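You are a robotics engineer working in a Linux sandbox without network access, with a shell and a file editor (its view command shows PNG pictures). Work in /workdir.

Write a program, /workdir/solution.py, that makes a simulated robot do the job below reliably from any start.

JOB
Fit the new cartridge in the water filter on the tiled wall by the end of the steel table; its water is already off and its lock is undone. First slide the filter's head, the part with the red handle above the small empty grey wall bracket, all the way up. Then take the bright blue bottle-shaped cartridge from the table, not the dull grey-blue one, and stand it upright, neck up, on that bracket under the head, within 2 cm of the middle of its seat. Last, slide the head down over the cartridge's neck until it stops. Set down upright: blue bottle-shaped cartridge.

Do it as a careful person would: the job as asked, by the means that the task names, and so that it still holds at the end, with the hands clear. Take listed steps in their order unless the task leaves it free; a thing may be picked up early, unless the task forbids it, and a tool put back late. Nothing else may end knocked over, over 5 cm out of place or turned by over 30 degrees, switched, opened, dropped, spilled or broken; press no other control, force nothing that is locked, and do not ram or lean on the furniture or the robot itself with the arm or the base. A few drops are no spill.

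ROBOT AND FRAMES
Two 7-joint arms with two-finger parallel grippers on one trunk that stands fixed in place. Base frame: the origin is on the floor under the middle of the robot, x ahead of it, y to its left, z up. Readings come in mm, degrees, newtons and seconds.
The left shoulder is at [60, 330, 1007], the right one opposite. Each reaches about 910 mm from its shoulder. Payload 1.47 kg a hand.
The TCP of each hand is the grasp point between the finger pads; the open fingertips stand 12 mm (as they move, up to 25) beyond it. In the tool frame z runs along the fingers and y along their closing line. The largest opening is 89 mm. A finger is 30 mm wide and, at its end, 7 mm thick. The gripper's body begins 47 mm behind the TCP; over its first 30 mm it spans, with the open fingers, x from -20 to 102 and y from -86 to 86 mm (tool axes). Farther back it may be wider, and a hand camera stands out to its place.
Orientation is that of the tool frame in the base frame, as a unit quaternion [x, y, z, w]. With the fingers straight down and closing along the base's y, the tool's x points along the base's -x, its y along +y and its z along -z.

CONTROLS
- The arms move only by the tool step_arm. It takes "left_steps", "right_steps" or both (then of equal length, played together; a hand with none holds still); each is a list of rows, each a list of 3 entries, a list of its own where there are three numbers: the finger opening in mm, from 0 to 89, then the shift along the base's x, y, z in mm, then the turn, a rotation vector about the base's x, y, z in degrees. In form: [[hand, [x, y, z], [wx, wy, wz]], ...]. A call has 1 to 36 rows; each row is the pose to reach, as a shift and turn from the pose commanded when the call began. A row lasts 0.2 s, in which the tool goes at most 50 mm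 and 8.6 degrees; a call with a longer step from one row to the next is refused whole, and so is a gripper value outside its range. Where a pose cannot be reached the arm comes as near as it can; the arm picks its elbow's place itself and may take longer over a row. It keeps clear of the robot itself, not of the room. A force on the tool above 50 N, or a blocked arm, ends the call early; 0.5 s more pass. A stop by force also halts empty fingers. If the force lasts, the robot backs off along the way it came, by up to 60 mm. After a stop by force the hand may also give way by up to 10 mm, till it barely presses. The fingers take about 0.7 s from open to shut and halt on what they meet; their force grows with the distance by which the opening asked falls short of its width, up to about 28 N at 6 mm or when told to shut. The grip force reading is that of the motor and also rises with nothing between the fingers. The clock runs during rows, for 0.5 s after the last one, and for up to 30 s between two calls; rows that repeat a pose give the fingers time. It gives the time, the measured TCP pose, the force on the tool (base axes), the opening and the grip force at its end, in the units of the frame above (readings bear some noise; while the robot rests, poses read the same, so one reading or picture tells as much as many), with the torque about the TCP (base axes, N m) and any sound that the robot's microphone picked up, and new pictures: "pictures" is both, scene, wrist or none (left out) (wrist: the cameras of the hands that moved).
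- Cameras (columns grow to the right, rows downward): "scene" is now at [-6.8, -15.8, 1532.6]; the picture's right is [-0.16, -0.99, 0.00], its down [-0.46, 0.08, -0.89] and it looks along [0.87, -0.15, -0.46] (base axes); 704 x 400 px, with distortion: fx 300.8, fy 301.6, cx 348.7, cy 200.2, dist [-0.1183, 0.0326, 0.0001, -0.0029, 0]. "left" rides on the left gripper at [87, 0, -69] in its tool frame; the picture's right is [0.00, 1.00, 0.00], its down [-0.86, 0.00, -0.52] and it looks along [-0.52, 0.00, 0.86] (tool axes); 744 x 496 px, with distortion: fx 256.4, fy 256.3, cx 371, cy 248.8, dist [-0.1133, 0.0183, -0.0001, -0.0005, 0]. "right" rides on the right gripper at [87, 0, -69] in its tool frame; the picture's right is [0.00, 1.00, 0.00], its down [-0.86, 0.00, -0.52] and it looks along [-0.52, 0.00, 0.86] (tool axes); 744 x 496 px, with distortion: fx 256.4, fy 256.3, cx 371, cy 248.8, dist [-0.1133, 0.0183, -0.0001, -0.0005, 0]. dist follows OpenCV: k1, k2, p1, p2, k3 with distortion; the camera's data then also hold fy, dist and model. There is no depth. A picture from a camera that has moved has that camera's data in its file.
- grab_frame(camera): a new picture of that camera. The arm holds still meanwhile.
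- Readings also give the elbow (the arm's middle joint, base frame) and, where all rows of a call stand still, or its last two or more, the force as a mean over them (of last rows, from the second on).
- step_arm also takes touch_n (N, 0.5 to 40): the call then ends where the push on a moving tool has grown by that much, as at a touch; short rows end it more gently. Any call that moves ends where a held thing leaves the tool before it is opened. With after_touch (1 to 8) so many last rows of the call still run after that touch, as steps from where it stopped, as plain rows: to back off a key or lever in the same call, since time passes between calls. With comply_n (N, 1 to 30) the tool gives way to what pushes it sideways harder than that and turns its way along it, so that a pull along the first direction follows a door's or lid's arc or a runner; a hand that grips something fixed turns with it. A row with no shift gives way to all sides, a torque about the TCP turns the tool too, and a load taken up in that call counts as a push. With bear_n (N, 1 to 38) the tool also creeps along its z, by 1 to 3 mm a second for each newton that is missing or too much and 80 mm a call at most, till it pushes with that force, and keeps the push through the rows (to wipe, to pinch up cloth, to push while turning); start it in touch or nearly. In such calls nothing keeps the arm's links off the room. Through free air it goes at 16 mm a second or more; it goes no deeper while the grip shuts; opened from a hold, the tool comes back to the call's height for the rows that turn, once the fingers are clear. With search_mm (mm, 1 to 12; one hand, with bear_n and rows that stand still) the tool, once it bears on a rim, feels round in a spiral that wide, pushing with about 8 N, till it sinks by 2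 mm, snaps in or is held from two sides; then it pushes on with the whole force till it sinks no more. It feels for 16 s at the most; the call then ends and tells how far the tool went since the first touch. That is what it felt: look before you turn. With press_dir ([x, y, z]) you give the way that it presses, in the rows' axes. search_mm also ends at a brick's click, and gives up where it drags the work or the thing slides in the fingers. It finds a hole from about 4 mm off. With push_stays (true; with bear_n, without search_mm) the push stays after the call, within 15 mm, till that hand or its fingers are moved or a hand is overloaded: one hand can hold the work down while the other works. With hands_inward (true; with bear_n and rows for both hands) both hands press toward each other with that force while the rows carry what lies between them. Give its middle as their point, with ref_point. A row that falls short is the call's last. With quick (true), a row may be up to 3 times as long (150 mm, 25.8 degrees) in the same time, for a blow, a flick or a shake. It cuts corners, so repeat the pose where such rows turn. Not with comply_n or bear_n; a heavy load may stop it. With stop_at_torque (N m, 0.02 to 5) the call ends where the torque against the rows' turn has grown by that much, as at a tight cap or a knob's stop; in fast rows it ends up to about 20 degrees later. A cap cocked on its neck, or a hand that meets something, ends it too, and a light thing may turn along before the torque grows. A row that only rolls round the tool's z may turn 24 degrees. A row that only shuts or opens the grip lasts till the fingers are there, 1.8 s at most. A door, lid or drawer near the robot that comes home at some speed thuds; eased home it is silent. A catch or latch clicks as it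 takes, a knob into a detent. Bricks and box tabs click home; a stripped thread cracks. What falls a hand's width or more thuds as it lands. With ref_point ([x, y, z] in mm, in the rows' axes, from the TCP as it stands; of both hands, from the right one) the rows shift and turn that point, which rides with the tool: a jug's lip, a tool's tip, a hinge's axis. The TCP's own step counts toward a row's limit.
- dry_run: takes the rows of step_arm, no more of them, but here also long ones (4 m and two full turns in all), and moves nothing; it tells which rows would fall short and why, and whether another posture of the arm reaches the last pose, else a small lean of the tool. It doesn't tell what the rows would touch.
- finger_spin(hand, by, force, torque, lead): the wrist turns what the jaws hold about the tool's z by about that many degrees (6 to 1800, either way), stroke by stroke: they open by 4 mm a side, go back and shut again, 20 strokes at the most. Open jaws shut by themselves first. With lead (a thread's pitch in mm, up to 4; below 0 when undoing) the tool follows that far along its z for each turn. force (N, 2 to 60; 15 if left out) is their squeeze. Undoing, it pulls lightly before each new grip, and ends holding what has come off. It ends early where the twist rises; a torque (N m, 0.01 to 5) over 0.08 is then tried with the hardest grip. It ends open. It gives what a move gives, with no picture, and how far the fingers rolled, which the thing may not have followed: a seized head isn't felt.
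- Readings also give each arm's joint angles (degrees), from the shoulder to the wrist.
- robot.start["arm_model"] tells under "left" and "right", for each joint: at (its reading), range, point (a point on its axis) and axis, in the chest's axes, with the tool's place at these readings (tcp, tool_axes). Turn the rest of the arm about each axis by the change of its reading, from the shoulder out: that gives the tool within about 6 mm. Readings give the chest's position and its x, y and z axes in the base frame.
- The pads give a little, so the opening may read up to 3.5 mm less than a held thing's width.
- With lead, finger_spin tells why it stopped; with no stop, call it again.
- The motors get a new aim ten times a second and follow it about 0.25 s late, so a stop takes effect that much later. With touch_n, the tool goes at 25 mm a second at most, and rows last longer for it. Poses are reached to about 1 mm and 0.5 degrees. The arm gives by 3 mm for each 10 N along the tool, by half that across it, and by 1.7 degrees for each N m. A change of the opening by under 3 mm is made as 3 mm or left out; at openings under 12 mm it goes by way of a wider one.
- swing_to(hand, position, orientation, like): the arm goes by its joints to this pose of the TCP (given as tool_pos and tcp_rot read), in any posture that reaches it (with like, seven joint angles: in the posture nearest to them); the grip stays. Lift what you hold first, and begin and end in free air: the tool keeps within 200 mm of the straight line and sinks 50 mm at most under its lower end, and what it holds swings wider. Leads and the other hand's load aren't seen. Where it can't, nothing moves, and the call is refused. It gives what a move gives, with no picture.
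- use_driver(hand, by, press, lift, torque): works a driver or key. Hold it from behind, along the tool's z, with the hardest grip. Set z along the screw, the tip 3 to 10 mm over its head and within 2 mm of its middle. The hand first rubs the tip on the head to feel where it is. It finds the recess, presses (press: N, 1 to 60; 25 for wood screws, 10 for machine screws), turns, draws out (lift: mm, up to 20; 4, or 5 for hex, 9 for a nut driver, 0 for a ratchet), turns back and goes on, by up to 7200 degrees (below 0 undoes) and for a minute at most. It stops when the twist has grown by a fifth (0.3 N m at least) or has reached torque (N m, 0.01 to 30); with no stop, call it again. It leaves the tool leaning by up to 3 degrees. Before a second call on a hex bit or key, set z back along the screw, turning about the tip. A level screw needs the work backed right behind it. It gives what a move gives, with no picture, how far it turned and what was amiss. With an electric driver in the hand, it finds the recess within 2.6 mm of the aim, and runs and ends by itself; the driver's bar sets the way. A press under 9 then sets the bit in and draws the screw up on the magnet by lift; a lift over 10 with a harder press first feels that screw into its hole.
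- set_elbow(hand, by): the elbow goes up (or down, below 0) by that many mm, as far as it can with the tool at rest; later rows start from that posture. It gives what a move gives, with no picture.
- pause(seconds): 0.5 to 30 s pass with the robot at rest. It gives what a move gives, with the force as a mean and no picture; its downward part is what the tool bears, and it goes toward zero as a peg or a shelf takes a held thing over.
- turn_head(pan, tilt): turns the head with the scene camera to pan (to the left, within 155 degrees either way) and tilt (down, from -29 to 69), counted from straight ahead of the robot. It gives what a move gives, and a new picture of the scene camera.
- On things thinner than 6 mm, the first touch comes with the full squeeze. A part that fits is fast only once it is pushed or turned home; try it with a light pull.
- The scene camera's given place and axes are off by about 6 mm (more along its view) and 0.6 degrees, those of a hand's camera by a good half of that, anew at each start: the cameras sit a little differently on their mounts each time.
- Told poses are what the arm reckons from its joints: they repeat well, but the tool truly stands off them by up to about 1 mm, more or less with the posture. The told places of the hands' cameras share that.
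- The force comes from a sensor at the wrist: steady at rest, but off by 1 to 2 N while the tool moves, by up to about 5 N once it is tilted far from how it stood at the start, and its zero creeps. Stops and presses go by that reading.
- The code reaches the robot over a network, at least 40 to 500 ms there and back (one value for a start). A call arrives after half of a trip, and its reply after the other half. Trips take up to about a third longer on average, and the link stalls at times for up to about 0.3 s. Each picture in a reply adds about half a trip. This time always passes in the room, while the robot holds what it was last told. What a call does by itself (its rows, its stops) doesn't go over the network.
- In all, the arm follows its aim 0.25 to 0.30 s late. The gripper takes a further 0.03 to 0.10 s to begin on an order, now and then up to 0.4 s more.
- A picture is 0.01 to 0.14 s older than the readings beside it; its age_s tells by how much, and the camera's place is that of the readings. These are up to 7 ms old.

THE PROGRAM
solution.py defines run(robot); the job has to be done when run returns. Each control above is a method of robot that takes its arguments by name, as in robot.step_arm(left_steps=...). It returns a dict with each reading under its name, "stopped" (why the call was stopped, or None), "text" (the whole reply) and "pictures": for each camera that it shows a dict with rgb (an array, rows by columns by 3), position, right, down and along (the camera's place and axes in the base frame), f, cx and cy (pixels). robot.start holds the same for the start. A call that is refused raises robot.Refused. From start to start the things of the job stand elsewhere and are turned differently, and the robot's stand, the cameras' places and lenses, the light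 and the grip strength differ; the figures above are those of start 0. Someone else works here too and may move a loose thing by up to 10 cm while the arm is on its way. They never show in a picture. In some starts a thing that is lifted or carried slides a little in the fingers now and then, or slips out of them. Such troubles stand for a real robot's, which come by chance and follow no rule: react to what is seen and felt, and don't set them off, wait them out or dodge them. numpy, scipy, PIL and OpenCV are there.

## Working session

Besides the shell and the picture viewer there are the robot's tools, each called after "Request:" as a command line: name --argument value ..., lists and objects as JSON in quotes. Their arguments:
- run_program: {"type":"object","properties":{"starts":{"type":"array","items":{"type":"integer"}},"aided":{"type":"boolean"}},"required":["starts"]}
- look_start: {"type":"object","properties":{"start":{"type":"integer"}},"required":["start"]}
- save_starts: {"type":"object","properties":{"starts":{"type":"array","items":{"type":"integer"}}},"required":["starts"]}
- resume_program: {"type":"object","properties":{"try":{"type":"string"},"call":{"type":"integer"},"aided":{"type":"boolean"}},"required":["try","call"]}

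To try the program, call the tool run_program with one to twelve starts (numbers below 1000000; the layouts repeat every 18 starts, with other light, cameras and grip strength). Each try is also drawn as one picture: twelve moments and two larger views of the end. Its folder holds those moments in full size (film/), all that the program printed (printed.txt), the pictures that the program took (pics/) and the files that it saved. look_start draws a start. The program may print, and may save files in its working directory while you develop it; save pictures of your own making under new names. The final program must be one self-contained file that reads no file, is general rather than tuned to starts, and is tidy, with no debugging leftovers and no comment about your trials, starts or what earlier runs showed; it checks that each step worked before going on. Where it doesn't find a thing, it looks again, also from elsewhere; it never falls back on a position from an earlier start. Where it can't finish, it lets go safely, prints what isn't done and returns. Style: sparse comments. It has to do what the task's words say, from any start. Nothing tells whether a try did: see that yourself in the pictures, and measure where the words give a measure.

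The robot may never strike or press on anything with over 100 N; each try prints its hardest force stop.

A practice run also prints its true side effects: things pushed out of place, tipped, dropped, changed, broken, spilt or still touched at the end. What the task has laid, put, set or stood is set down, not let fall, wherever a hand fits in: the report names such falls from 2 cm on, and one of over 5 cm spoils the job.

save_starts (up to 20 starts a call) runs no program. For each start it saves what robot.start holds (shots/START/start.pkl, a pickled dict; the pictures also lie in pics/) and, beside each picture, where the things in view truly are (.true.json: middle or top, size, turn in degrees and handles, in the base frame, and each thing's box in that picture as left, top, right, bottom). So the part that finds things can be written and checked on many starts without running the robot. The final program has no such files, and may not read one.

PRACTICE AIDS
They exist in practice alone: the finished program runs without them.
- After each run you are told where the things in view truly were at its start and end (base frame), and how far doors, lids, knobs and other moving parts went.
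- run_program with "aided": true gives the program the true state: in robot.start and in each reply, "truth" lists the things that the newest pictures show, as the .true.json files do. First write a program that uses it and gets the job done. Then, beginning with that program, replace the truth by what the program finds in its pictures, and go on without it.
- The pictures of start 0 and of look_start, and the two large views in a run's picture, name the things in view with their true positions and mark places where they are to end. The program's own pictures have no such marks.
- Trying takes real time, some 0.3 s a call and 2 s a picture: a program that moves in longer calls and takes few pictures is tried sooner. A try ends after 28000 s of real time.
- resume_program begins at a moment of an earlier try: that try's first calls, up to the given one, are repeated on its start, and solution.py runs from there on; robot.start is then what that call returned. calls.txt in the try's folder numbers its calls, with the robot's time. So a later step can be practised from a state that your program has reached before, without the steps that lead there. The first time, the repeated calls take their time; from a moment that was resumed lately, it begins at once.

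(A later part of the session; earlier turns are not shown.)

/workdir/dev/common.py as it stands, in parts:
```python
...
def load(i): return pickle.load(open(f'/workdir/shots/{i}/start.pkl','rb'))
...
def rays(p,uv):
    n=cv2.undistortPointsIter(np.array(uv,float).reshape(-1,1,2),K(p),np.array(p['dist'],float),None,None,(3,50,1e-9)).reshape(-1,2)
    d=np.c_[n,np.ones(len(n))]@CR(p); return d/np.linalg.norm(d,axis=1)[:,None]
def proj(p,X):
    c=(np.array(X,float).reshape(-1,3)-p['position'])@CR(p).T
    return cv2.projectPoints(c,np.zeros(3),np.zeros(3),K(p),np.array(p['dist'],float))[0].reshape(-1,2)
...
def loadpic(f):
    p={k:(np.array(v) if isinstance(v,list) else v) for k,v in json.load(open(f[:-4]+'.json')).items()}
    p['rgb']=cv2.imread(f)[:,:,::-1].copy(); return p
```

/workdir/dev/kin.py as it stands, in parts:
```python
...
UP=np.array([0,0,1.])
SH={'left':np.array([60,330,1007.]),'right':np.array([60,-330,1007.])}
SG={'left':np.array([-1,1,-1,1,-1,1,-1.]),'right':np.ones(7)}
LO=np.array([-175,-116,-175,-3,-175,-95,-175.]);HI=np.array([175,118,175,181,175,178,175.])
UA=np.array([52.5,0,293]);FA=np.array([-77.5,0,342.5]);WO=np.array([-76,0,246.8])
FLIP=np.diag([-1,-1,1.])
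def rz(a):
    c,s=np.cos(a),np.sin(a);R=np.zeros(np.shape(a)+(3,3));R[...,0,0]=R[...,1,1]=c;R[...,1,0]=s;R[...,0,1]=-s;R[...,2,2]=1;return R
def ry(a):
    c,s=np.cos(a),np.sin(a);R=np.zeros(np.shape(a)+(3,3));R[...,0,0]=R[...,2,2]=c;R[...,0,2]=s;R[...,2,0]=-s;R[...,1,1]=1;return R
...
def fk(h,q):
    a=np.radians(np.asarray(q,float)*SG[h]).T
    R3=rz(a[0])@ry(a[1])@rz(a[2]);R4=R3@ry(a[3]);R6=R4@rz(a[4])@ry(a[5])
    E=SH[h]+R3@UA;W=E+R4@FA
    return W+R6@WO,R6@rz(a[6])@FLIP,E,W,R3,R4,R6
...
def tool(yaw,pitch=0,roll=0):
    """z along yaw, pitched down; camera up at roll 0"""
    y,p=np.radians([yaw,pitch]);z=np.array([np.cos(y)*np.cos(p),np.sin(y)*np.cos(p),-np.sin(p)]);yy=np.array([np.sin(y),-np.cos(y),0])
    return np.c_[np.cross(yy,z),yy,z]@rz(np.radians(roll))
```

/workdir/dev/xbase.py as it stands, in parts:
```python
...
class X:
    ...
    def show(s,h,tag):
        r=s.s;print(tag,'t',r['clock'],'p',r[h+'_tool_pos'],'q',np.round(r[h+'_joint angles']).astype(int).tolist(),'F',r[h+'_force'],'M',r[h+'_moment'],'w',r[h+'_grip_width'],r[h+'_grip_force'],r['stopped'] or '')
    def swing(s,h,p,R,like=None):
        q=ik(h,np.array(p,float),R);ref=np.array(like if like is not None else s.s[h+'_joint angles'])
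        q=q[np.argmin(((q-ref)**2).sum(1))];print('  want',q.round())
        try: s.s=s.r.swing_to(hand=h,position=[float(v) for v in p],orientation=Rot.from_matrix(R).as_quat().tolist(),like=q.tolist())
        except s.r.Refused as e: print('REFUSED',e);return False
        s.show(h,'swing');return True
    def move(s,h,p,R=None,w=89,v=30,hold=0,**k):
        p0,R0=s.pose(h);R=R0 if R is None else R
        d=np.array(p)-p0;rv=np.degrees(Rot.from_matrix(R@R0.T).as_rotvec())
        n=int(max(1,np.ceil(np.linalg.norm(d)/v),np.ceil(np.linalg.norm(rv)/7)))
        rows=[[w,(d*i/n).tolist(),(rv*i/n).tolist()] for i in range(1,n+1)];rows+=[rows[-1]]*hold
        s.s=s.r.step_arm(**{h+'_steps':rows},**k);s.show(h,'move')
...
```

View /workdir/runs/003_start0/film.png

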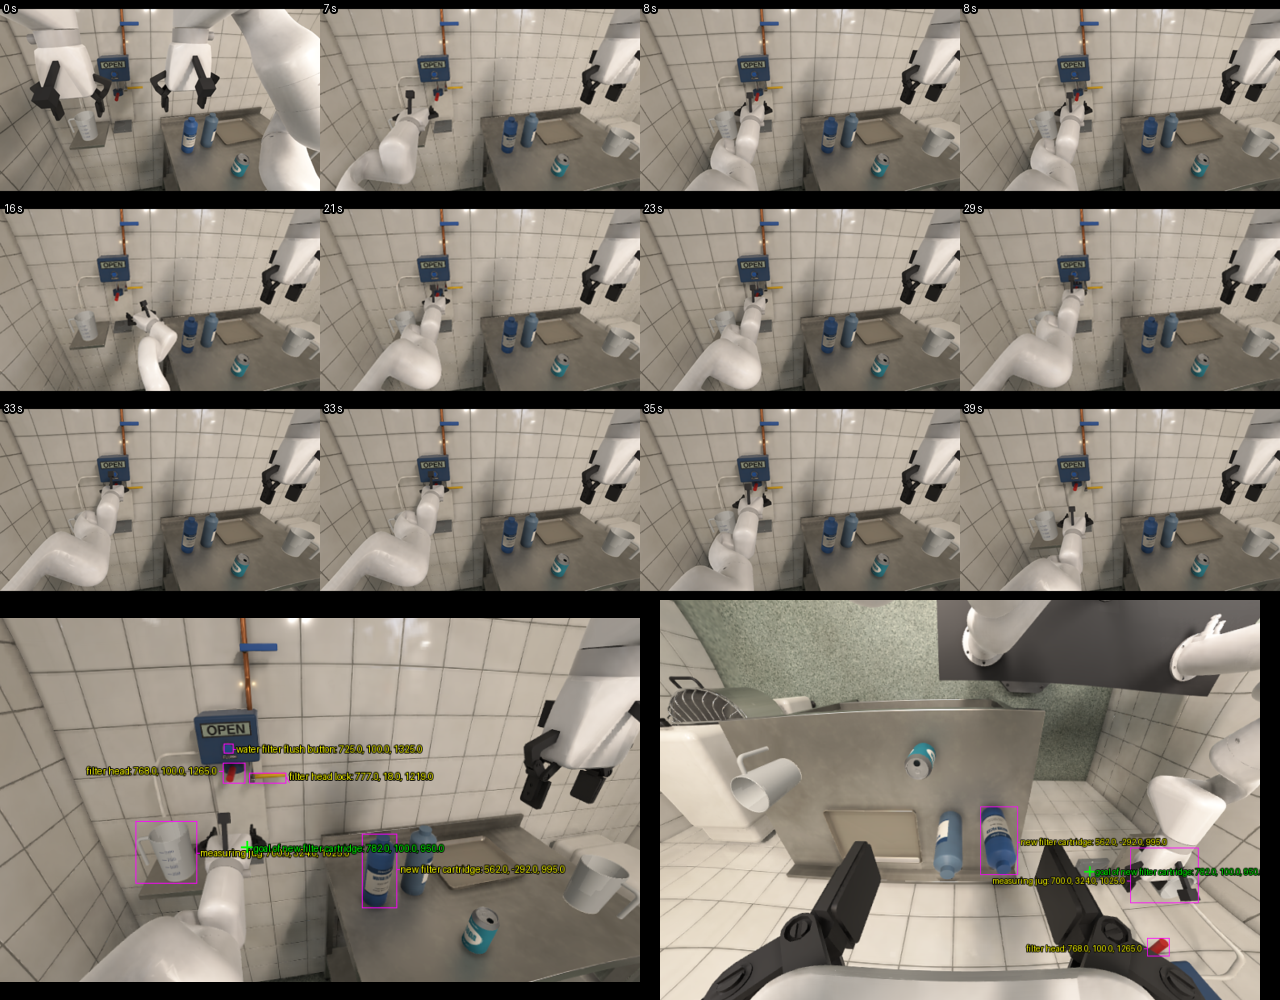

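```bash
cd /workdir; cat > dev/mont.py <<'E'
import sys,cv2,numpy as np
out,cols,scale=sys.argv[1],int(sys.argv[2]),float(sys.argv[3]);ims=[]
for f in sys.argv[4:]:
    im=cv2.imread(f);c=np.zeros((496,744,3),np.uint8)
    k=min(744/im.shape[1],496/im.shape[0],1);im=cv2.resize(im,None,fx=k,fy=k,interpolation=cv2.INTER_AREA)[:496,:744];c[:im.shape[0],:im.shape[1]]=im
    c=cv2.resize(c,None,fx=scale,fy=scale,interpolation=cv2.INTER_AREA)
    cv2.putText(c,'/'.join(f.split('/')[-3::2])[-34:],(3,14),0,0.45,(0,0,255),1);ims.append(c)
while len(ims)%cols: ims.append(ims[0]*0)
cv2.imwrite(out,np.vstack([np.hstack(ims[i:i+cols]) for i in range(0,len(ims),cols)]))
E
P=runs/003_start0/pics; python3 dev/mont.py pics/m.png 2 1 $P/005_left.png $P/008_left.png $P/009_left.png $P/011_left.png $P/015_left.png $P/026_left.png
```

```text
(no output)
```

View /workdir/pics/m.png

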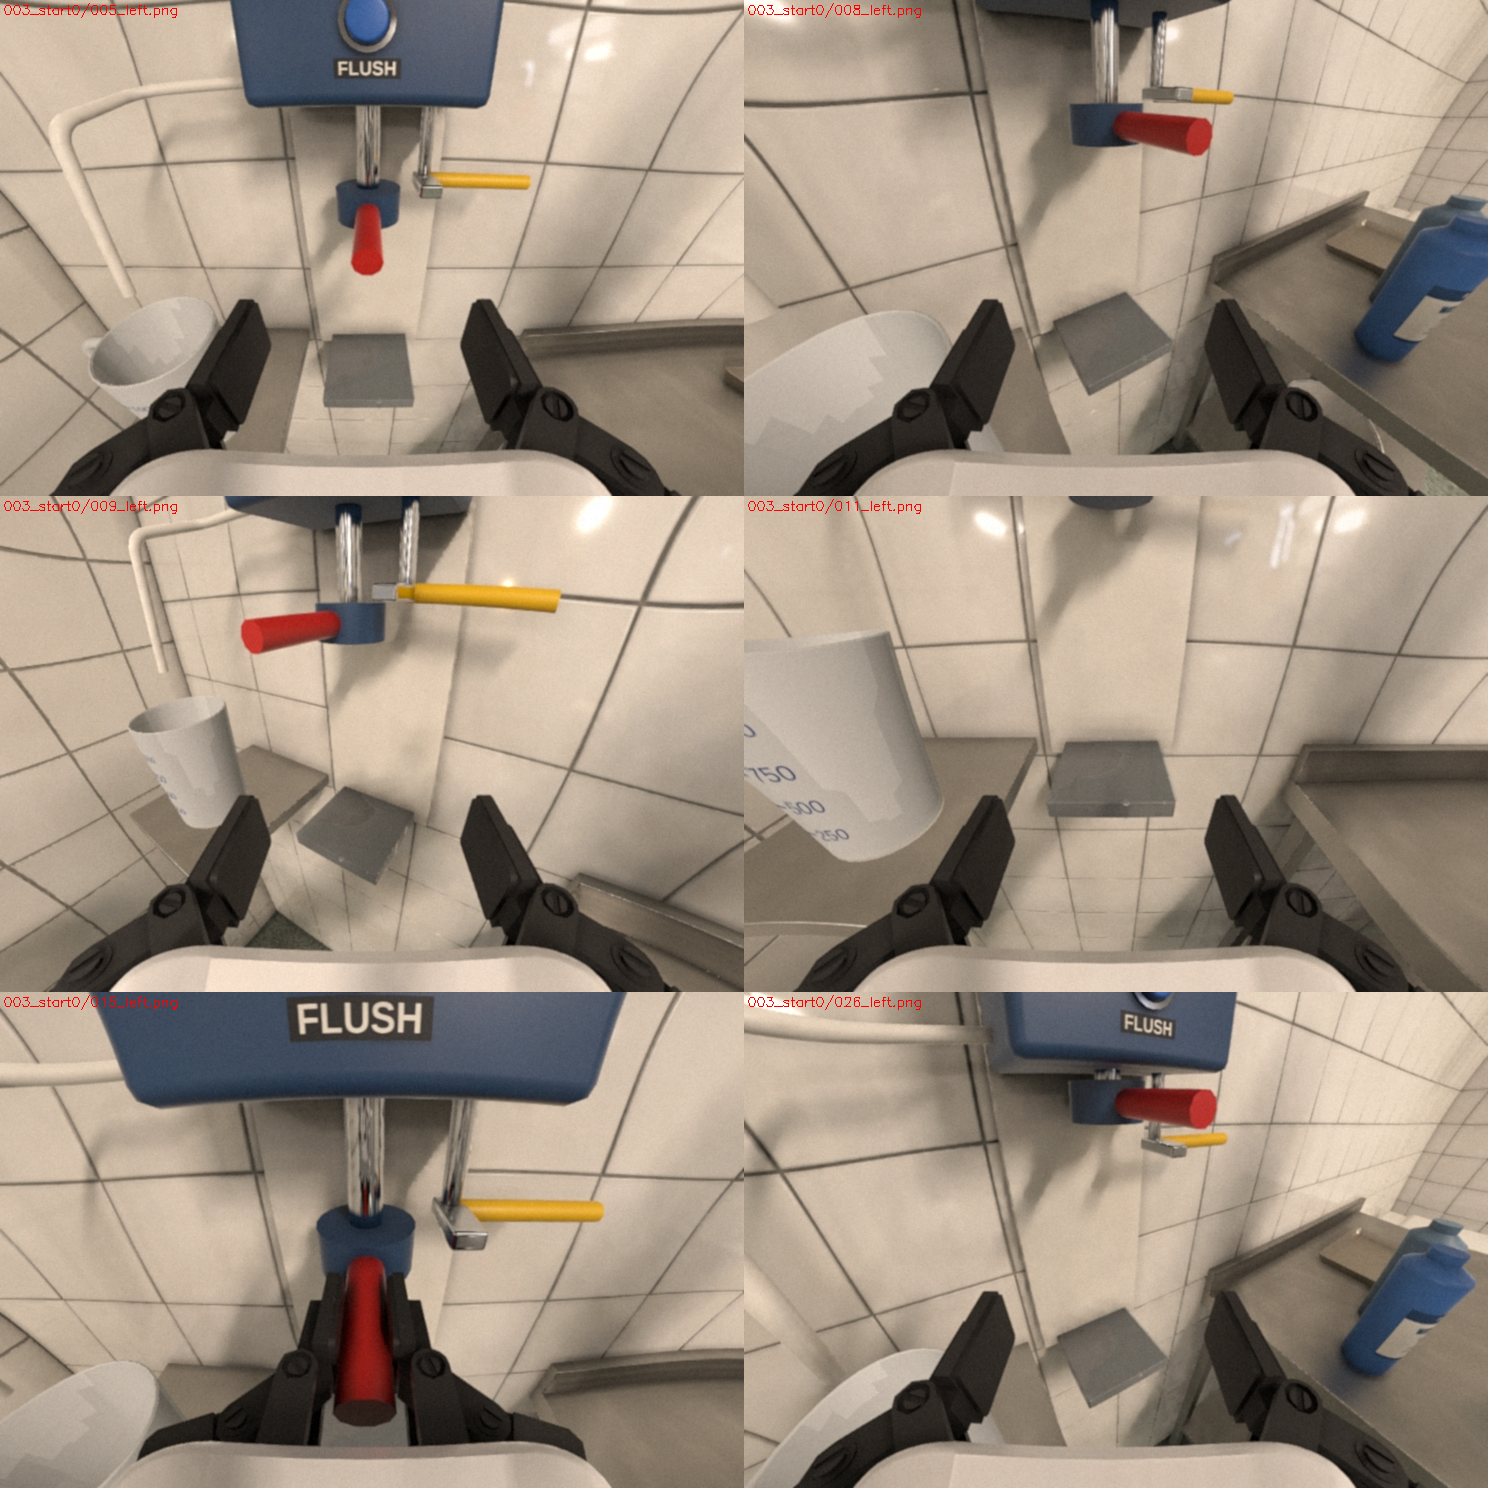

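```bash
cd /workdir/dev; cat > t1.py <<'E'
from common import *
np.set_printoptions(precision=1,suppress=True)
P='/workdir/runs/003_start0/pics/'
pic={k:loadpic(P+f'{k:03d}_left.png') for k in (5,8,9,11,15,26)}
off={5:(0,0),8:(744,0),9:(0,496),11:(744,496),15:(0,992),26:(744,992)}
def tri(name,**o):
    A=np.zeros((3,3));b=np.zeros(3);L=[]
    for k,uv in o.items():
        k=int(k[1:]);d=rays(pic[k],np.array(uv)-off[k])[0];M=np.eye(3)-np.outer(d,d);A+=M;b+=M@pic[k]['position'];L.append((M,pic[k]['position']))
    X=np.linalg.solve(A,b);print(name,X-[782,100,0],np.array([np.linalg.norm(M@(X-c)) for M,c in L]))
tri('handle end',p5=(367,262),p8=(1199,137),p9=(253,636))
tri('handle end up',p15=(364,1412),p5=(367,262))
tri('yellow end',p5=(528,182),p8=(1232,97),p9=(558,601),p15=(602,1211))
tri('br front left top',p5=(324,399),p8=(1088,386),p9=(297,834),p11=(1047,801))
tri('br front right top',p5=(413,399),p8=(1172,341),p9=(376,876),p11=(1174,800))
tri('br back left',p5=(332,335),p8=(1053,323),p9=(344,787),p11=(1065,742))
tri('br back right',p5=(404,334),p8=(1125,293),p9=(414,814),p11=(1158,741))
tri('br front left bottom',p5=(324,406),p11=(1049,817))
tri('head bottom mid',p8=(1106,141),p9=(351,637))
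tri('head top mid',p8=(1106,106),p9=(351,605),p5=(368,191),p15=(366,1224))
tri('spout end',p5=(127,296),p9=(164,671))
tri('spout bend',p5=(60,122),p9=(135,540))
tri('shelf back right',p5=(309,329),p9=(327,774),p11=(1036,738))
tri('box bottom left front',p5=(247,105),p15=(137,1105),p26=(1015,1063))
tri('box bottom right front',p5=(489,105),p15=(591,1101),p26=(1227,1068))
tri('lock tip',p5=(431,192),p15=(470,1240),p9=(377,592))
tri('table back left top',p8=(1213,257),p11=(1305,745),p9=(578,876))
def onz(name,k,uv,ax,z):
    d=rays(pic[k],np.array(uv)-off[k])[0];c=pic[k]['position'];print(name,c+d*(z-c[ax])/d[ax]-[782,100,0])
onz('shelf front right',9,(150,850),2,950);onz('shelf front left',9,(130,816),2,950);onz('shelf back left',9,(254,745),2,950)
onz('head L',15,(317,1224),0,782);onz('head R',15,(415,1224),0,782)
onz('plate R',11,(1190,600),0,828);onz('plate L',11,(1033,600),0,828)
E
python3 t1.py; cd ..; python3 - <<'E'
import cv2,numpy as np
a=cv2.imread('shots/10/pics/000_scene.png')[120:300,420:620];b=cv2.imread('shots/3/pics/000_right.png')[130:310,130:330];c=cv2.imread('shots/17/pics/000_scene.png')[190:370,300:500]
cv2.imwrite('pics/m.png',cv2.resize(np.hstack([a,b,c]),None,fx=2.5,fy=2.5,interpolation=cv2.INTER_CUBIC))
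E
```

```text
handle end [-102.7    2.8 1197.5] [1.1 1.3 0.3]
handle end up [-103.9    2.5 1197.1] [0.1 0.1]
yellow end [  -3.9 -148.7 1220.5] [1.4 1.6 1.4 1.7]
br front left top [-56.5  61.7 947.3] [0.5 2.4 3.1 1.3]
br front right top [-56.2 -56.5 948.2] [1.3 2.3 2.9 1.5]
br back left [ 53.   63.7 946.4] [0.7 1.7 2.4 1.6]
br back right [ 55.8 -56.5 946.2] [1.4 2.5 3.2 2.3]
br front left bottom [-56.5  63.5 927.4] [0.2 0.2]
head bottom mid [  -0.1    3.9 1183.5] [0.6 0.6]
head top mid [  -0.8    2.9 1209.6] [2.1 0.3 2.4 0.5]
spout end [ -85.   206.3 1149.3] [1.1 1.1]
spout bend [ -71.9  201.9 1279.4] [2.8 2.8]
shelf back right [ 60.  103.1 950.3] [0.7 0.6 0.2]
box bottom left front [ -47.8   82.  1282.3] [0.6 1.2 1.5]
box bottom right front [ -49.1  -76.7 1284.3] [1.4 1.  2.2]
lock tip [ -41.3  -46.1 1220.4] [0.4 1.9 1.7]
table back left top [  66.2 -276.1  935. ] [3.7 2.2 4.2]
shelf front right [-185.9  200.3  950. ]
shelf front left [-176.9  293.5  950. ]
shelf back left [ 58.4 293.5 950. ]
head L [   0.    33.1 1210. ]
head R [   0.   -28.  1209.5]
plate R [  46.   -74.1 1114. ]
plate L [  46.    79.3 1113.6]
```

View /workdir/pics/m.png

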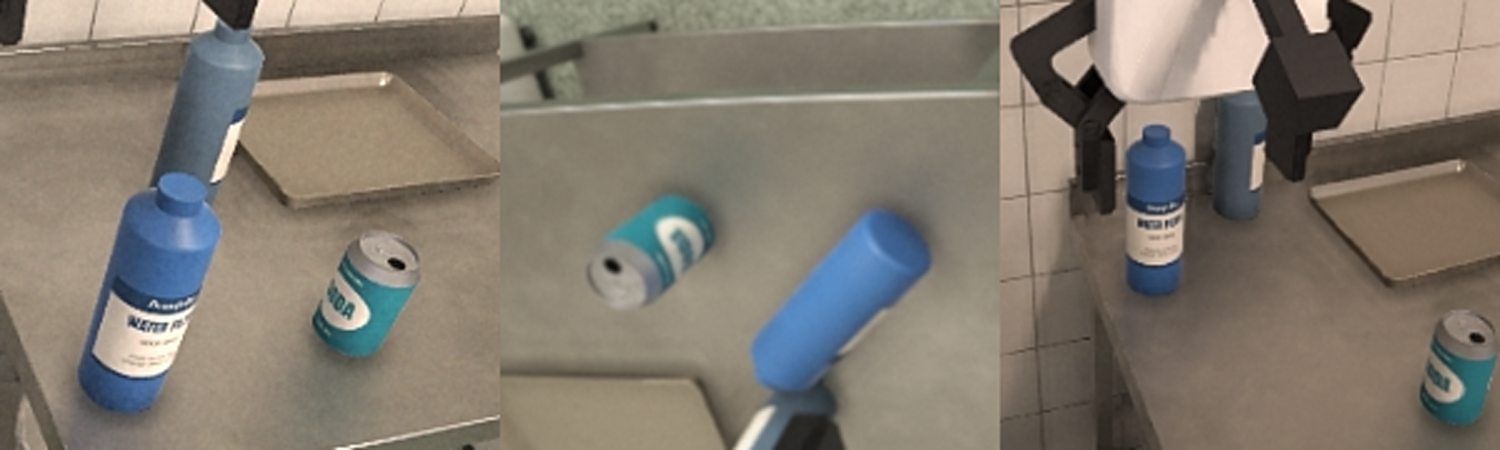

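```bash
cd /workdir; cat > dev/x2.py <<'E'
def run(robot):
    x=X(robot);h='right'
    x.swing('left',*fk('left',[0,-10,0,60,0,60,0])[:2],like=[0,-10,0,60,0,60,0])
    x.move('left',[560,200,1450],tool(0,40))
    x.move('left',[520,200,1450],tool(-100,10))
    x.move('left',[480,200,1450],tool(-140,-10),pictures='wrist')
    x.move('left',[480,200,1350],tool(-140,10),pictures='wrist')
    x.swing('left',*fk('left',[0,-10,0,60,0,60,0])[:2],like=[0,-10,0,60,0,60,0])
    print(robot.dry_run(right_steps=[[89,[-300,130,0],[0,0,0]],[89,[-400,130,100],[0,0,0]],[89,[900,130,100],[0,0,0]]]))
    R=tool(10,5)
    x.swing(h,*fk(h,[0,-10,0,100,0,0,0])[:2],like=[0,-10,0,100,0,0,0])
    g=np.array([562,-292,1030.])
    x.swing(h,g-R[:,2]*70+[0,0,150],R,like=[0,0,0,150,0,-60,0])
    x.move(h,g-R[:,2]*70,R,pictures='both')
    x.move(h,g,R,v=10,pictures='both')
    x.move(h,g,R,w=0,hold=3,pictures='wrist')
    x.move(h,g+[0,0,30],R,w=0,v=10,hold=3,pictures='wrist')
    x.move(h,g+[0,0,110],R,w=0,v=20,hold=3,pictures='wrist')
    R=tool(20,5);g=np.array([782,100,1100.])
    x.move(h,g-R[:,2]*170+[0,0,30],R,w=0,v=20,hold=3,pictures='both');print([t for t in x.s['truth'] if 'cartr' in t['name']])
    x.s=robot.turn_head(pan=0,tilt=30);print(x.s.keys())
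    x.move(h,g-R[:,2]*170+[0,0,30],R,w=0,v=20,hold=3,touch_n=4);print(x.s['text'])
E
cat dev/kin.py dev/xbase.py dev/x2.py > solution.py
```

```text
(no output)
```

Request:
run_program --starts '[0]' --aided true

```text
start 0: the program ran to its end; ended at 42 s after 17 calls; force stops 0; side effects: new cartridge is still touched; picture: runs/004_start0/film.png
truly, at the start (base frame, mm): filter head middle [768.0, 100.0, 1205.0], slid to -0.0 (shut 0.0, open 60.0); new filter cartridge middle [562.0, -292.0, 995.0], turned -84.0 degrees; water filter seat top [782.0, 100.0, 950.0], turned -90.0 degrees; water filter flush button middle [725.0, 100.0, 1325.0], slid to -0.0 (shut 0.0, open 4.0)
truly, at the end (base frame, mm): filter head middle [768.0, 100.0, 1205.0], slid to -0.0 (shut 0.0, open 60.0); new filter cartridge middle [623.0, 42.0, 1111.0], turned -75.0 degrees; filter head lock middle [777.0, 18.0, 1219.0], turned to 90.0 degrees (shut 0.0, open 90.0); water filter flush button middle [725.0, 100.0, 1325.0], slid to -0.0 (shut 0.0, open 4.0); measuring jug middle [700.0, 324.0, 1025.0], turned -90.0 degrees; water filter valve middle [783.0, 7.0, 1570.0], turned to -0.0 degrees (shut 0.0, open 90.0)
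truly, parts that move: filter head slides from 0 (shut) to 60 (open) mm: -0 at the start, -0 to -0 on the way, -0 at the end; water filter flush button slides from 0 (shut) to 4 (open) mm: -0 at the start, -0 to -0 on the way, -0 at the end; water filter valve turns from 0 (shut) to 90 (open) degrees: -0 at the start, -0 to -0 on the way, -0 at the end; filter head lock turns from 0 (shut) to 90 (open) degrees: 90 at the start, 90 to 90 on the way, 90 at the end
way there; nothing moved
  want [ 13. -39. -17. 163. -18. -30.   4.]
swing t 22.1 p [492.9, -303.9, 1185.5] q [85, -65, -39, 154, 58, -59, -88] F [-0.1, -3.3, 1.0] M [0.01, 0.12, 0.47] w 88.8 0.0 
move t 24.5 p [494.3, -305.1, 1037.0] q [94, -74, -76, 170, 18, -73, -77] F [-0.5, -3.2, 1.0] M [0.0, 0.13, 0.46] w 88.8 0.2 
move t 27.6 p [561.2, -290.9, 1029.8] q [105, -73, -84, 157, 13, -71, -77] F [-0.4, -3.0, 0.9] M [0.0, 0.12, 0.42] w 88.8 0.1 
move t 29.7 p [561.8, -291.7, 1029.6] q [106, -72, -84, 157, 13, -72, -77] F [-2.0, -2.1, 0.8] M [0.08, 0.1, 0.45] w 75.1 28.0 
move t 31.9 p [562.3, -292.3, 1059.9] q [103, -69, -77, 156, 20, -68, -77] F [-0.5, -3.1, -8.3] M [0.01, 0.06, 0.45] w 75.1 27.8 
move t 34.2 p [561.9, -291.8, 1140.1] q [98, -63, -61, 150, 38, -61, -81] F [-0.5, -3.4, -7.9] M [0.0, 0.13, 0.48] w 75.1 28.0 
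move t 39.0 p [622.7, 41.8, 1144.7] q [171, -49, -98, 105, 38, -67, -74] F [0.2, -3.3, -8.0] M [-0.01, 0.11, 0.47] w 75.1 27.7 
[{'name': 'new filter cartridge', 'centre': [623.0, 42.0, 1111.0], 'size': [76.0, 76.0, 230.0], 'yaw': -75.0, 'tilt': 0, 'foot_top_z': [996.0, 1226.0]}]
dict_keys(['stopped', 'text', 'clock', 'left_tool_pos', 'left_tcp_rot', 'left_force', 'left_moment', 'left_grip_width', 'left_grip_force', 'left_joint angles', 'left_elbow', 'right_tool_pos', 'right_tcp_rot', 'right_force', 'right_moment', 'right_grip_width', 'right_grip_force', 'right_joint angles', 'right_elbow', 'chest position', 'chest axes', 'head pan, tilt', 'truth', 'pictures'])
move t 41.9 p [623.1, 41.8, 1144.9] q [171, -49, -98, 105, 38, -67, -74] F [0.0, -3.2, -7.9] M [-0.02, 0.12, 0.45] w 75.1 27.7 
clock: 41.9
left_tool_pos: [531.6, 329.8, 1571.3]
left_tcp_rot: [0.82, -0.002, 0.573, 0.0]
left_force: [0.3, 0.2, 0.5]
left_mean force: [0.21, 0.17, 0.43]
left_moment: [-0.01, 0.09, -0.03]
left_grip_width: 88.8
left_grip_force: 0.0
left_joint angles: [2.4, -9.8, -1.8, 59.6, -0.7, 60.2, 0.1]
left_elbow: [61.9, 332.0, 1305.0]
right_tool_pos: [623.1, 41.8, 1144.9]
right_tcp_rot: [0.726, 0.125, 0.666, -0.118]
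right_force: [0.0, -3.2, -7.9]
right_mean force: [-0.04, -3.2, -7.99]
right_moment: [-0.02, 0.12, 0.45]
right_grip_width: 75.1
right_grip_force: 27.7
right_joint angles: [171.2, -48.8, -98.3, 105.3, 37.7, -67.3, -74.1]
right_elbow: [290.9, -313.0, 1194.1]
right joints allow a turn about the tool's z of: [280.0, -110.0]
chest position: [0.4, -0.0, 1007.1]
chest axes: [[1.0, 0.0, -0.0002], [0.0, 1.0, 0.0], [0.0002, 0.0, 1.0]]
head pan, tilt: [-0.1, 30.0]
```

```bash
cd /workdir/runs/004_start0; head -12 printed.txt | cut -c1-1300; ls pics/*.png | tr '\n' ' '; cd /workdir; P=runs/004_start0/pics; python3 dev/mont.py pics/m.png 2 0.9 $(ls $P/*left.png | tail -2) $(ls $P/*right.png | sed -n '2p;3p;5p') $(ls $P/*scene.png | sed -n '4p')
```

```text
  want [  0. -10.   0.  60.   0.  60.   0.]
swing t 3.5 p [531.2, 330.5, 1571.1] q [0, -10, 0, 60, 0, 60, 0] F [0.2, 0.0, 0.4] M [-0.01, 0.08, 0.0] w 88.8 0.1 
move t 5.8 p [560.0, 199.4, 1450.1] q [5, -2, 16, 59, -15, 76, 18] F [0.5, -0.1, 0.3] M [0.02, 0.09, 0.01] w 88.8 0.0 
move t 9.6 p [520.5, 200.0, 1450.1] q [-7, 26, -20, 39, 104, 122, -66] F [0.2, 0.0, -1.0] M [-0.14, 0.01, -0.03] w 88.8 0.0 
move t 10.9 p [506.5, 201.9, 1449.7] q [-12, 38, -12, 26, 114, 126, -58] F [0.2, 0.2, -0.9] M [-0.13, 0.03, -0.02] w 88.8 0.1 
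move t 12.7 p [501.1, 202.4, 1437.6] q [-12, 44, -17, 17, 123, 129, -55] F [0.5, 0.4, -0.5] M [-0.06, 0.01, -0.07] w 88.8 0.0 
  want [  0. -10.   0.  60.   0.  60.   0.]
swing t 17.1 p [531.4, 329.8, 1571.3] q [2, -10, -2, 60, -1, 60, 0] F [0.3, 0.0, 0.2] M [-0.01, 0.05, 0.01] w 88.8 0.0 
{'stopped': None, 'text': "right hand would fall short: row 1, 2, 3 (row 1: the arm would meet the robot's body; short by 50.0 mm and 0.0 degrees; no clear posture reaches the last pose from here)", 'right hand would fall short': "row 1, 2, 3 (row 1: the arm would meet the robot's body; short by 50.0 mm and 0.0 degrees; no clear posture reaches the last pose from here)", 'truth': [{'name': 'filter head', 'centre': [768.0, 100.0, 1205.0], 'handles': [[710.0, 100.0, 1197.0]], 'moves': 'slides', 'axis': [0.0, 0.0, 1.0], 'now': -0.0, 'shut_open': [0.0, 60.0]}, {'name': 'new filter cartridge', 'centre': [562.0, -292.0, 995.0], 'size': [76.0, 76.0, 230.0], 'yaw': -84.0, 'tilt': 0, 'foot_top_z': [880.0, 1110.0]}, {'name': 'water filter seat', 'top': [782.0, 100.0, 950.0], 'size': [90.0, 90.0], 'yaw': -90.0}, {'name': 'water filter flush button', 'centre': [725.0, 100.0, 1325.0], 'handles': [[721.0, 100.0, 1325.0]], 'moves': 'slides', 'axis': [1.0, 0.0, 0.0], 'now': -0.0, 'shut_open': [0.0, 4.0]}, {'name': 'water filter valve', 'centre': [783.0, 7.0, 1570.0], 'handles': [[781.0, -15.0, 1570.0]], 'moves': 'turns', 'axis': [-1.0, 0.0, 0.0], 'pivot': [815.0, 40.0, 1570.0], 'now': -0.0, 'shut_open': [0.0, 90.0]}], 'pictures': {}}
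  want [  0. -10.   0. 100.   0.   0.   0.]
REFUSED it found no way there; nothing moved
  want [ 13. -39. -17. 163. -18. -30.   4.]
pics/000_left.png pics/000_right.png pics/000_scene.png pics/005_left.png pics/007_left.png pics/013_right.png pics/013_scene.png pics/014_right.png pics/014_scene.png pics/015_right.png pics/016_right.png pics/017_right.png pics/019_right.png pics/019_scene.png pics/020_scene.png 
```

View /workdir/pics/m.png

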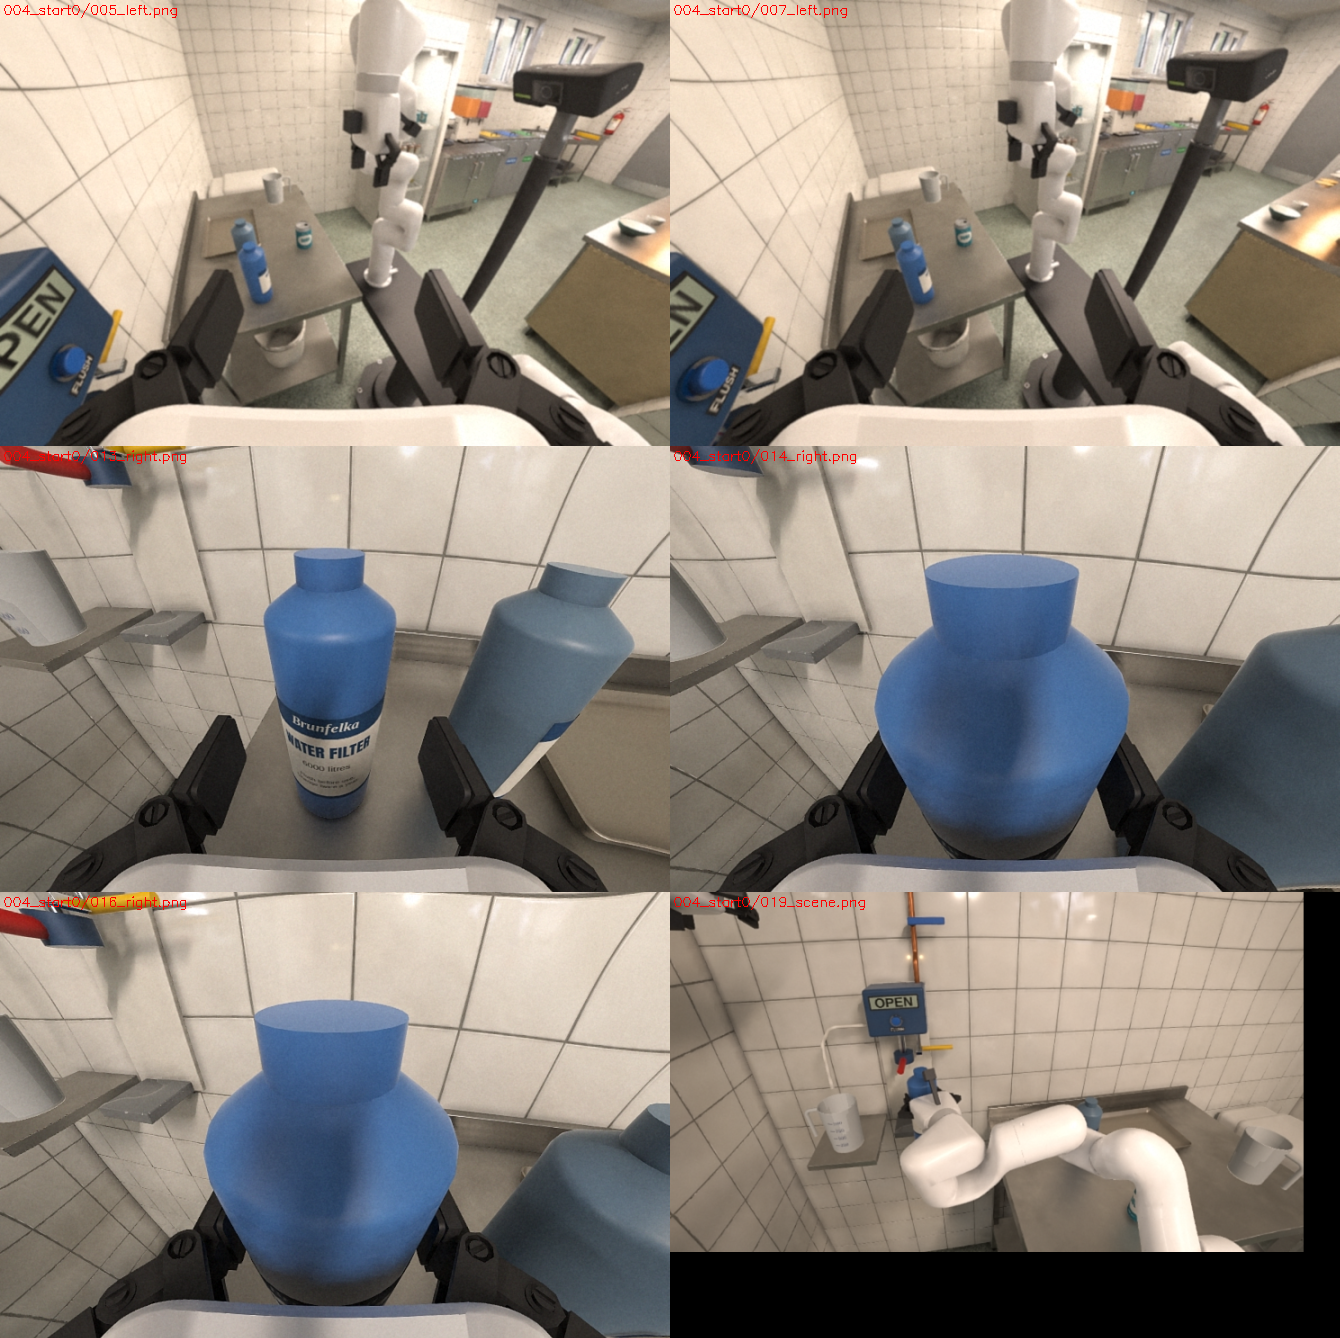

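```bash
cd /workdir/dev; cat > t2.py <<'E'
from common import *
from kin import *
def dev(h,a,b):
    q=np.linspace(a,b,41);p=fk(h,q)[0];d=p[-1]-p[0];t=np.clip((p-p[0])@d/(d@d),0,1)
    print(h,'off line',np.linalg.norm(p-p[0]-t[:,None]*d,axis=1).max().round(),'sink',(min(p[0,2],p[-1,2])-p[:,2].min()).round())
r0=[31.2,2.4,10.3,38.4,-0.5,139.1,-138.8];l0=[32.8,4.2,9.7,36.0,-1.0,140.0,-138.4]
dev('left',l0,[0,-10,0,60,0,60,0]);dev('left',l0,[-29,-46,47,144,8,-7,24])
dev('right',r0,[0,-10,0,100,0,0,0]);dev('right',r0,[13,-39,-17,163,-18,-30,4]);dev('right',r0,[85,-65,-39,154,58,-59,-88])
def balls(h,q):
    a=np.radians(np.asarray(q,float)*SG[h])
    R1=rz(a[0]);R3=R1@ry(a[1])@rz(a[2]);R2=R1@ry(a[1]);R4=R3@ry(a[3]);R5=R4@rz(a[4]);R6=R5@ry(a[5]);Rt=R6@rz(a[6])@FLIP
    S=SH[h];E=S+R3@UA;W=E+R4@FA;P=W+R6@WO
    L=[(S,R1,[(0,0,0,62),(0,0,-100,62),(0,0,-200,62)]),(S,R2,[(0,55,0,58),(0,45,70,50),(0,0,140,55)]),(S,R3,[(0,0,210,52)]),
       (E,R3,[(0,0,0,55),(0,-50,0,50)]),(E,R4,[(-77,-30,60,50),(-77,0,130,46),(-77,0,190,44)]),(W,R5,[(0,0,-100,44),(0,55,-40,36),(0,55,0,40)]),
       (W,R6,[(0,0,0,46),(-76,0,-15,44),(-76,0,50,44)]),(P,Rt,[(0,0,-140,42),(0,20,-85,38),(0,-20,-85,38),(85,0,-68,22),(0,66,-55,20),(0,-66,-55,20)])]
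    return [(o+R@np.array(b[:3]),b[3],i) for i,(o,R,B) in enumerate(L) for b in B]
def draw(p,qs):
    im=p['rgb'][:,:,::-1].copy()
    for h,q in qs.items():
        for c,r,i in balls(h,q):
            d=c-p['position'];D=np.linalg.norm(d);d/=D
            if d@p['along']<0.45: continue
            a=np.cross(d,UP);a/=np.linalg.norm(a);b=np.cross(d,a);t=np.linspace(0,6.28,30)[:,None]
            uv=proj(p,p['position']+d*np.sqrt(D*D-r*r)+r*(a*np.cos(t)+b*np.sin(t)))
            cv2.polylines(im,[uv.astype(np.int32)],True,[(0,0,255),(0,160,0),(255,0,0),(0,140,255)][i%4],1)
    return im
ims=[]
for i in (13,6,0):
    s=load(i);ims.append(draw(s['pictures']['scene'],{h:s[h+'_joint angles'] for h in SH}))
ims.append(draw(loadpic('../runs/004_start0/pics/019_scene.png'),{'right':[171.2,-48.8,-98.3,105.3,37.7,-67.3,-74.1]}))
cv2.imwrite('../pics/m.png',np.vstack([np.hstack(ims[:2]),np.hstack(ims[2:])]))
p=loadpic('../runs/004_start0/pics/005_left.png')
for n,uv in dict(m1=(603,172),m2=(530,330),hd=(600,100),hl=(572,92),hr=(712,72)).items():
    d=rays(p,uv)[0];print(n,(p['position']+d*(0-p['position'][1])/d[1]).round())
E
python3 t2.py
```

```text
left off line 75.0 sink 0.0
left off line 116.0 sink 0.0
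right off line 129.0 sink 0.0
right off line 145.0 sink 0.0
right off line 203.0 sink 0.0
m1 [ -74.    0. 1412.]
m2 [-135.    0.  890.]
hd [  41.    0. 1538.]
hl [ 121.    0. 1543.]
hr [-303.    0. 1600.]
```

View /workdir/pics/m.png

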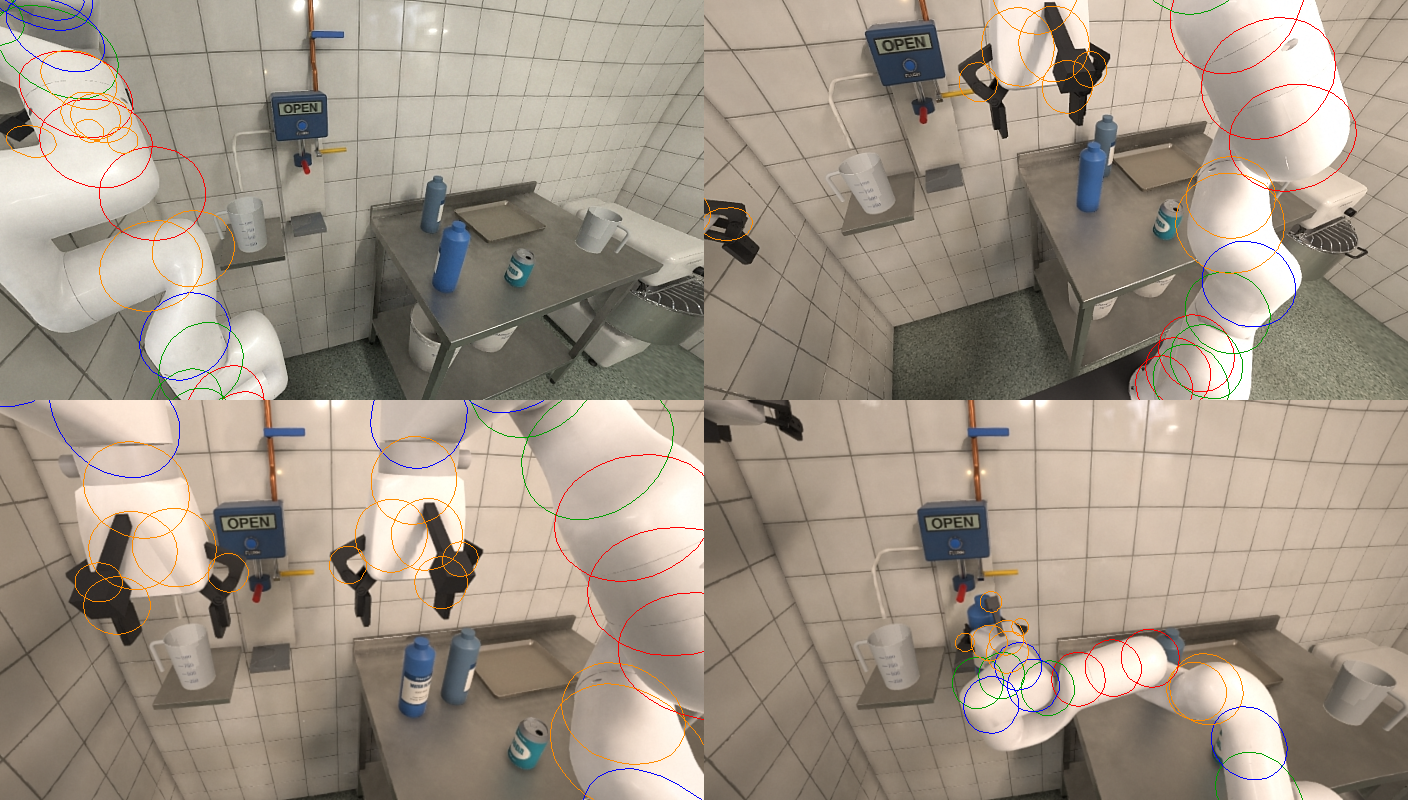

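```bash
cd /workdir; cat > dev/x3.py <<'E'
def hop(x,h,q,log=None):
    p,R=fk(h,q)[:2];t0=x.s['clock'];q0=x.s[h+'_joint angles']
    try: x.s=x.r.swing_to(hand=h,position=p.tolist(),orientation=Rot.from_matrix(R).as_quat().tolist(),like=[float(v) for v in q])
    except x.r.Refused as e:
        if log is not None: log.append((q0,q,None,str(e)))
        return False
    if log is not None: log.append((q0,q,x.s[h+'_joint angles'],x.s['clock']-t0,x.s['stopped']))
    return True
def go(x,h,q,log):
    q0=np.array(x.s[h+'_joint angles']);q=np.array(q,float);n=int(np.abs(q-q0).max()//35+1)
    for i in range(1,n+1): hop(x,h,q0+(q-q0)*i/n,log)
    x.show(h,'go')
def run(robot):
    x=X(robot);log=[];pics=[]
    go(x,'right',[0,-10,0,60,0,60,0],log)
    go(x,'left',[0,-10,0,60,0,100,0],log)
    go(x,'left',[60,-25,0,75,0,15,0],log)
    for q in ([0,0,0,90,0,30,0],[0,0,-90,90,90,30,0],[-90,20,90,70,-90,60,90],[-90,0,-80,90,170,60,0]):
        go(x,'right',q,log);pics.append((x.pic('left')['pictures']['left'],x.s['right_joint angles']))
    go(x,'right',[0,-10,0,60,0,60,0],log)
    go(x,'left',[0,-10,0,40,0,60,0],log)
    rng=np.random.default_rng(0);h='right'
    for k in range(260):
        q0=np.array(x.s[h+'_joint angles'])
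        if k%8==0: aim=np.array([rng.uniform(-120,60),rng.uniform(-70,60),rng.uniform(-120,120),rng.uniform(60,180),rng.uniform(-170,170),rng.uniform(-94,120),rng.uniform(-170,170)])
        for _ in range(200):
            q=np.clip(q0+np.clip(aim-q0,-22,22)+rng.normal(0,5+_/5,7),LO+2,HI-2)
            f=fk(h,np.linspace(q0,q,6));pts=np.vstack([f[0],f[2],f[3]])
            if pts[:,2].min()>950 and (((pts[:,0]-pts[:,1])*-.707>-340)&(pts[:,0]<330)|((pts[:,0]+pts[:,1])*.707<170)|(pts[:,2]>1280)).all() and pts[:,1].max()<-80 and pts[:,0].min()>-300: break
        else: continue
        hop(x,h,q,log)
    pickle.dump((log,pics),open('log.pkl','wb'))
E
cat dev/kin.py dev/xbase.py dev/x3.py > solution.py
```

```text
(no output)
```

Request:
run_program --starts '[2]' --aided true

```text
start 2: the program ran to its end; ended at 475 s after 301 calls; force stops 0; side effects: none; picture: runs/005_start2/film.png
truly, at the start (base frame, mm): filter head middle [614.0, 614.0, 1205.0], slid to -0.0 (shut 0.0, open 60.0); new filter cartridge middle [633.0, 105.0, 995.0], turned -127.0 degrees; water filter seat top [624.0, 624.0, 950.0], turned -45.0 degrees; water filter flush button middle [583.0, 583.0, 1325.0], slid to -0.0 (shut 0.0, open 4.0); measuring jug middle [407.0, 724.0, 1025.0], turned -45.0 degrees
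truly, at the end (base frame, mm): filter head middle [614.0, 614.0, 1205.0], slid to -0.0 (shut 0.0, open 60.0); new filter cartridge middle [633.0, 105.0, 995.0], turned -127.0 degrees; water filter seat top [624.0, 624.0, 950.0], turned -45.0 degrees; water filter valve middle [690.0, 558.0, 1570.0], turned to -0.0 degrees (shut 0.0, open 90.0); empty drink can middle [742.0, -106.0, 937.0], turned -45.0 degrees
truly, parts that move: filter head slides from 0 (shut) to 60 (open) mm: -0 at the start, -0 to -0 on the way, -0 at the end; water filter flush button slides from 0 (shut) to 4 (open) mm: -0 at the start, -0 to -0 on the way, -0 at the end; filter head lock turns from 0 (shut) to 90 (open) degrees: 90 at the start, 90 to 90 on the way, 90 at the end; water filter valve turns from 0 (shut) to 90 (open) degrees: -0 at the start, -0 to -0 on the way, -0 at the end
go t 7.1 p [531.1, -329.7, 1571.0] q [0, -10, 0, 60, 0, 60, 0] F [-0.1, -0.5, 0.5] M [0.03, 0.07, 0.09] w 88.8 0.0 
go t 12.9 p [462.5, 329.2, 1408.2] q [-1, -10, 1, 60, 0, 100, 0] F [-0.2, -0.1, 0.0] M [0.0, -0.02, 0.0] w 88.8 0.0 
go t 18.7 p [224.3, 46.5, 1747.9] q [59, -25, 0, 75, 1, 15, -1] F [0.0, 0.6, 0.1] M [0.06, 0.01, -0.06] w 88.8 0.1 
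go t 20.1 p [707.1, -330.1, 1320.5] q [0, 0, 0, 90, 0, 30, 0] F [-0.2, 0.1, 0.2] M [0.0, 0.01, -0.01] w 88.8 0.0 
go t 26.9 p [117.1, -976.2, 1377.6] q [1, -5, -86, 90, 84, 25, 0] F [-0.2, 0.1, 0.5] M [0.07, 0.02, 0.05] w 88.8 0.1 
go t 36.9 p [585.5, -683.1, 1461.4] q [-90, 20, 89, 70, -89, 60, 90] F [-0.5, 0.1, 0.3] M [0.04, -0.01, 0.08] w 88.8 0.0 
go t 50.6 p [-509.8, -462.6, 1550.3] q [-111, 0, -59, 90, 170, 60, 0] F [0.7, 0.2, -0.1] M [0.0, -0.09, 0.04] w 88.8 0.1 
go t 60.7 p [531.4, -329.8, 1571.0] q [-1, -10, 1, 60, 0, 60, 0] F [-0.3, -0.4, 0.5] M [0.02, 0.06, 0.07] w 88.8 0.0 
go t 63.6 p [412.3, 331.2, 1715.8] q [1, -10, -1, 39, 0, 60, 0] F [0.3, 0.5, 0.1] M [0.02, 0.02, -0.09] w 88.8 0.0
```

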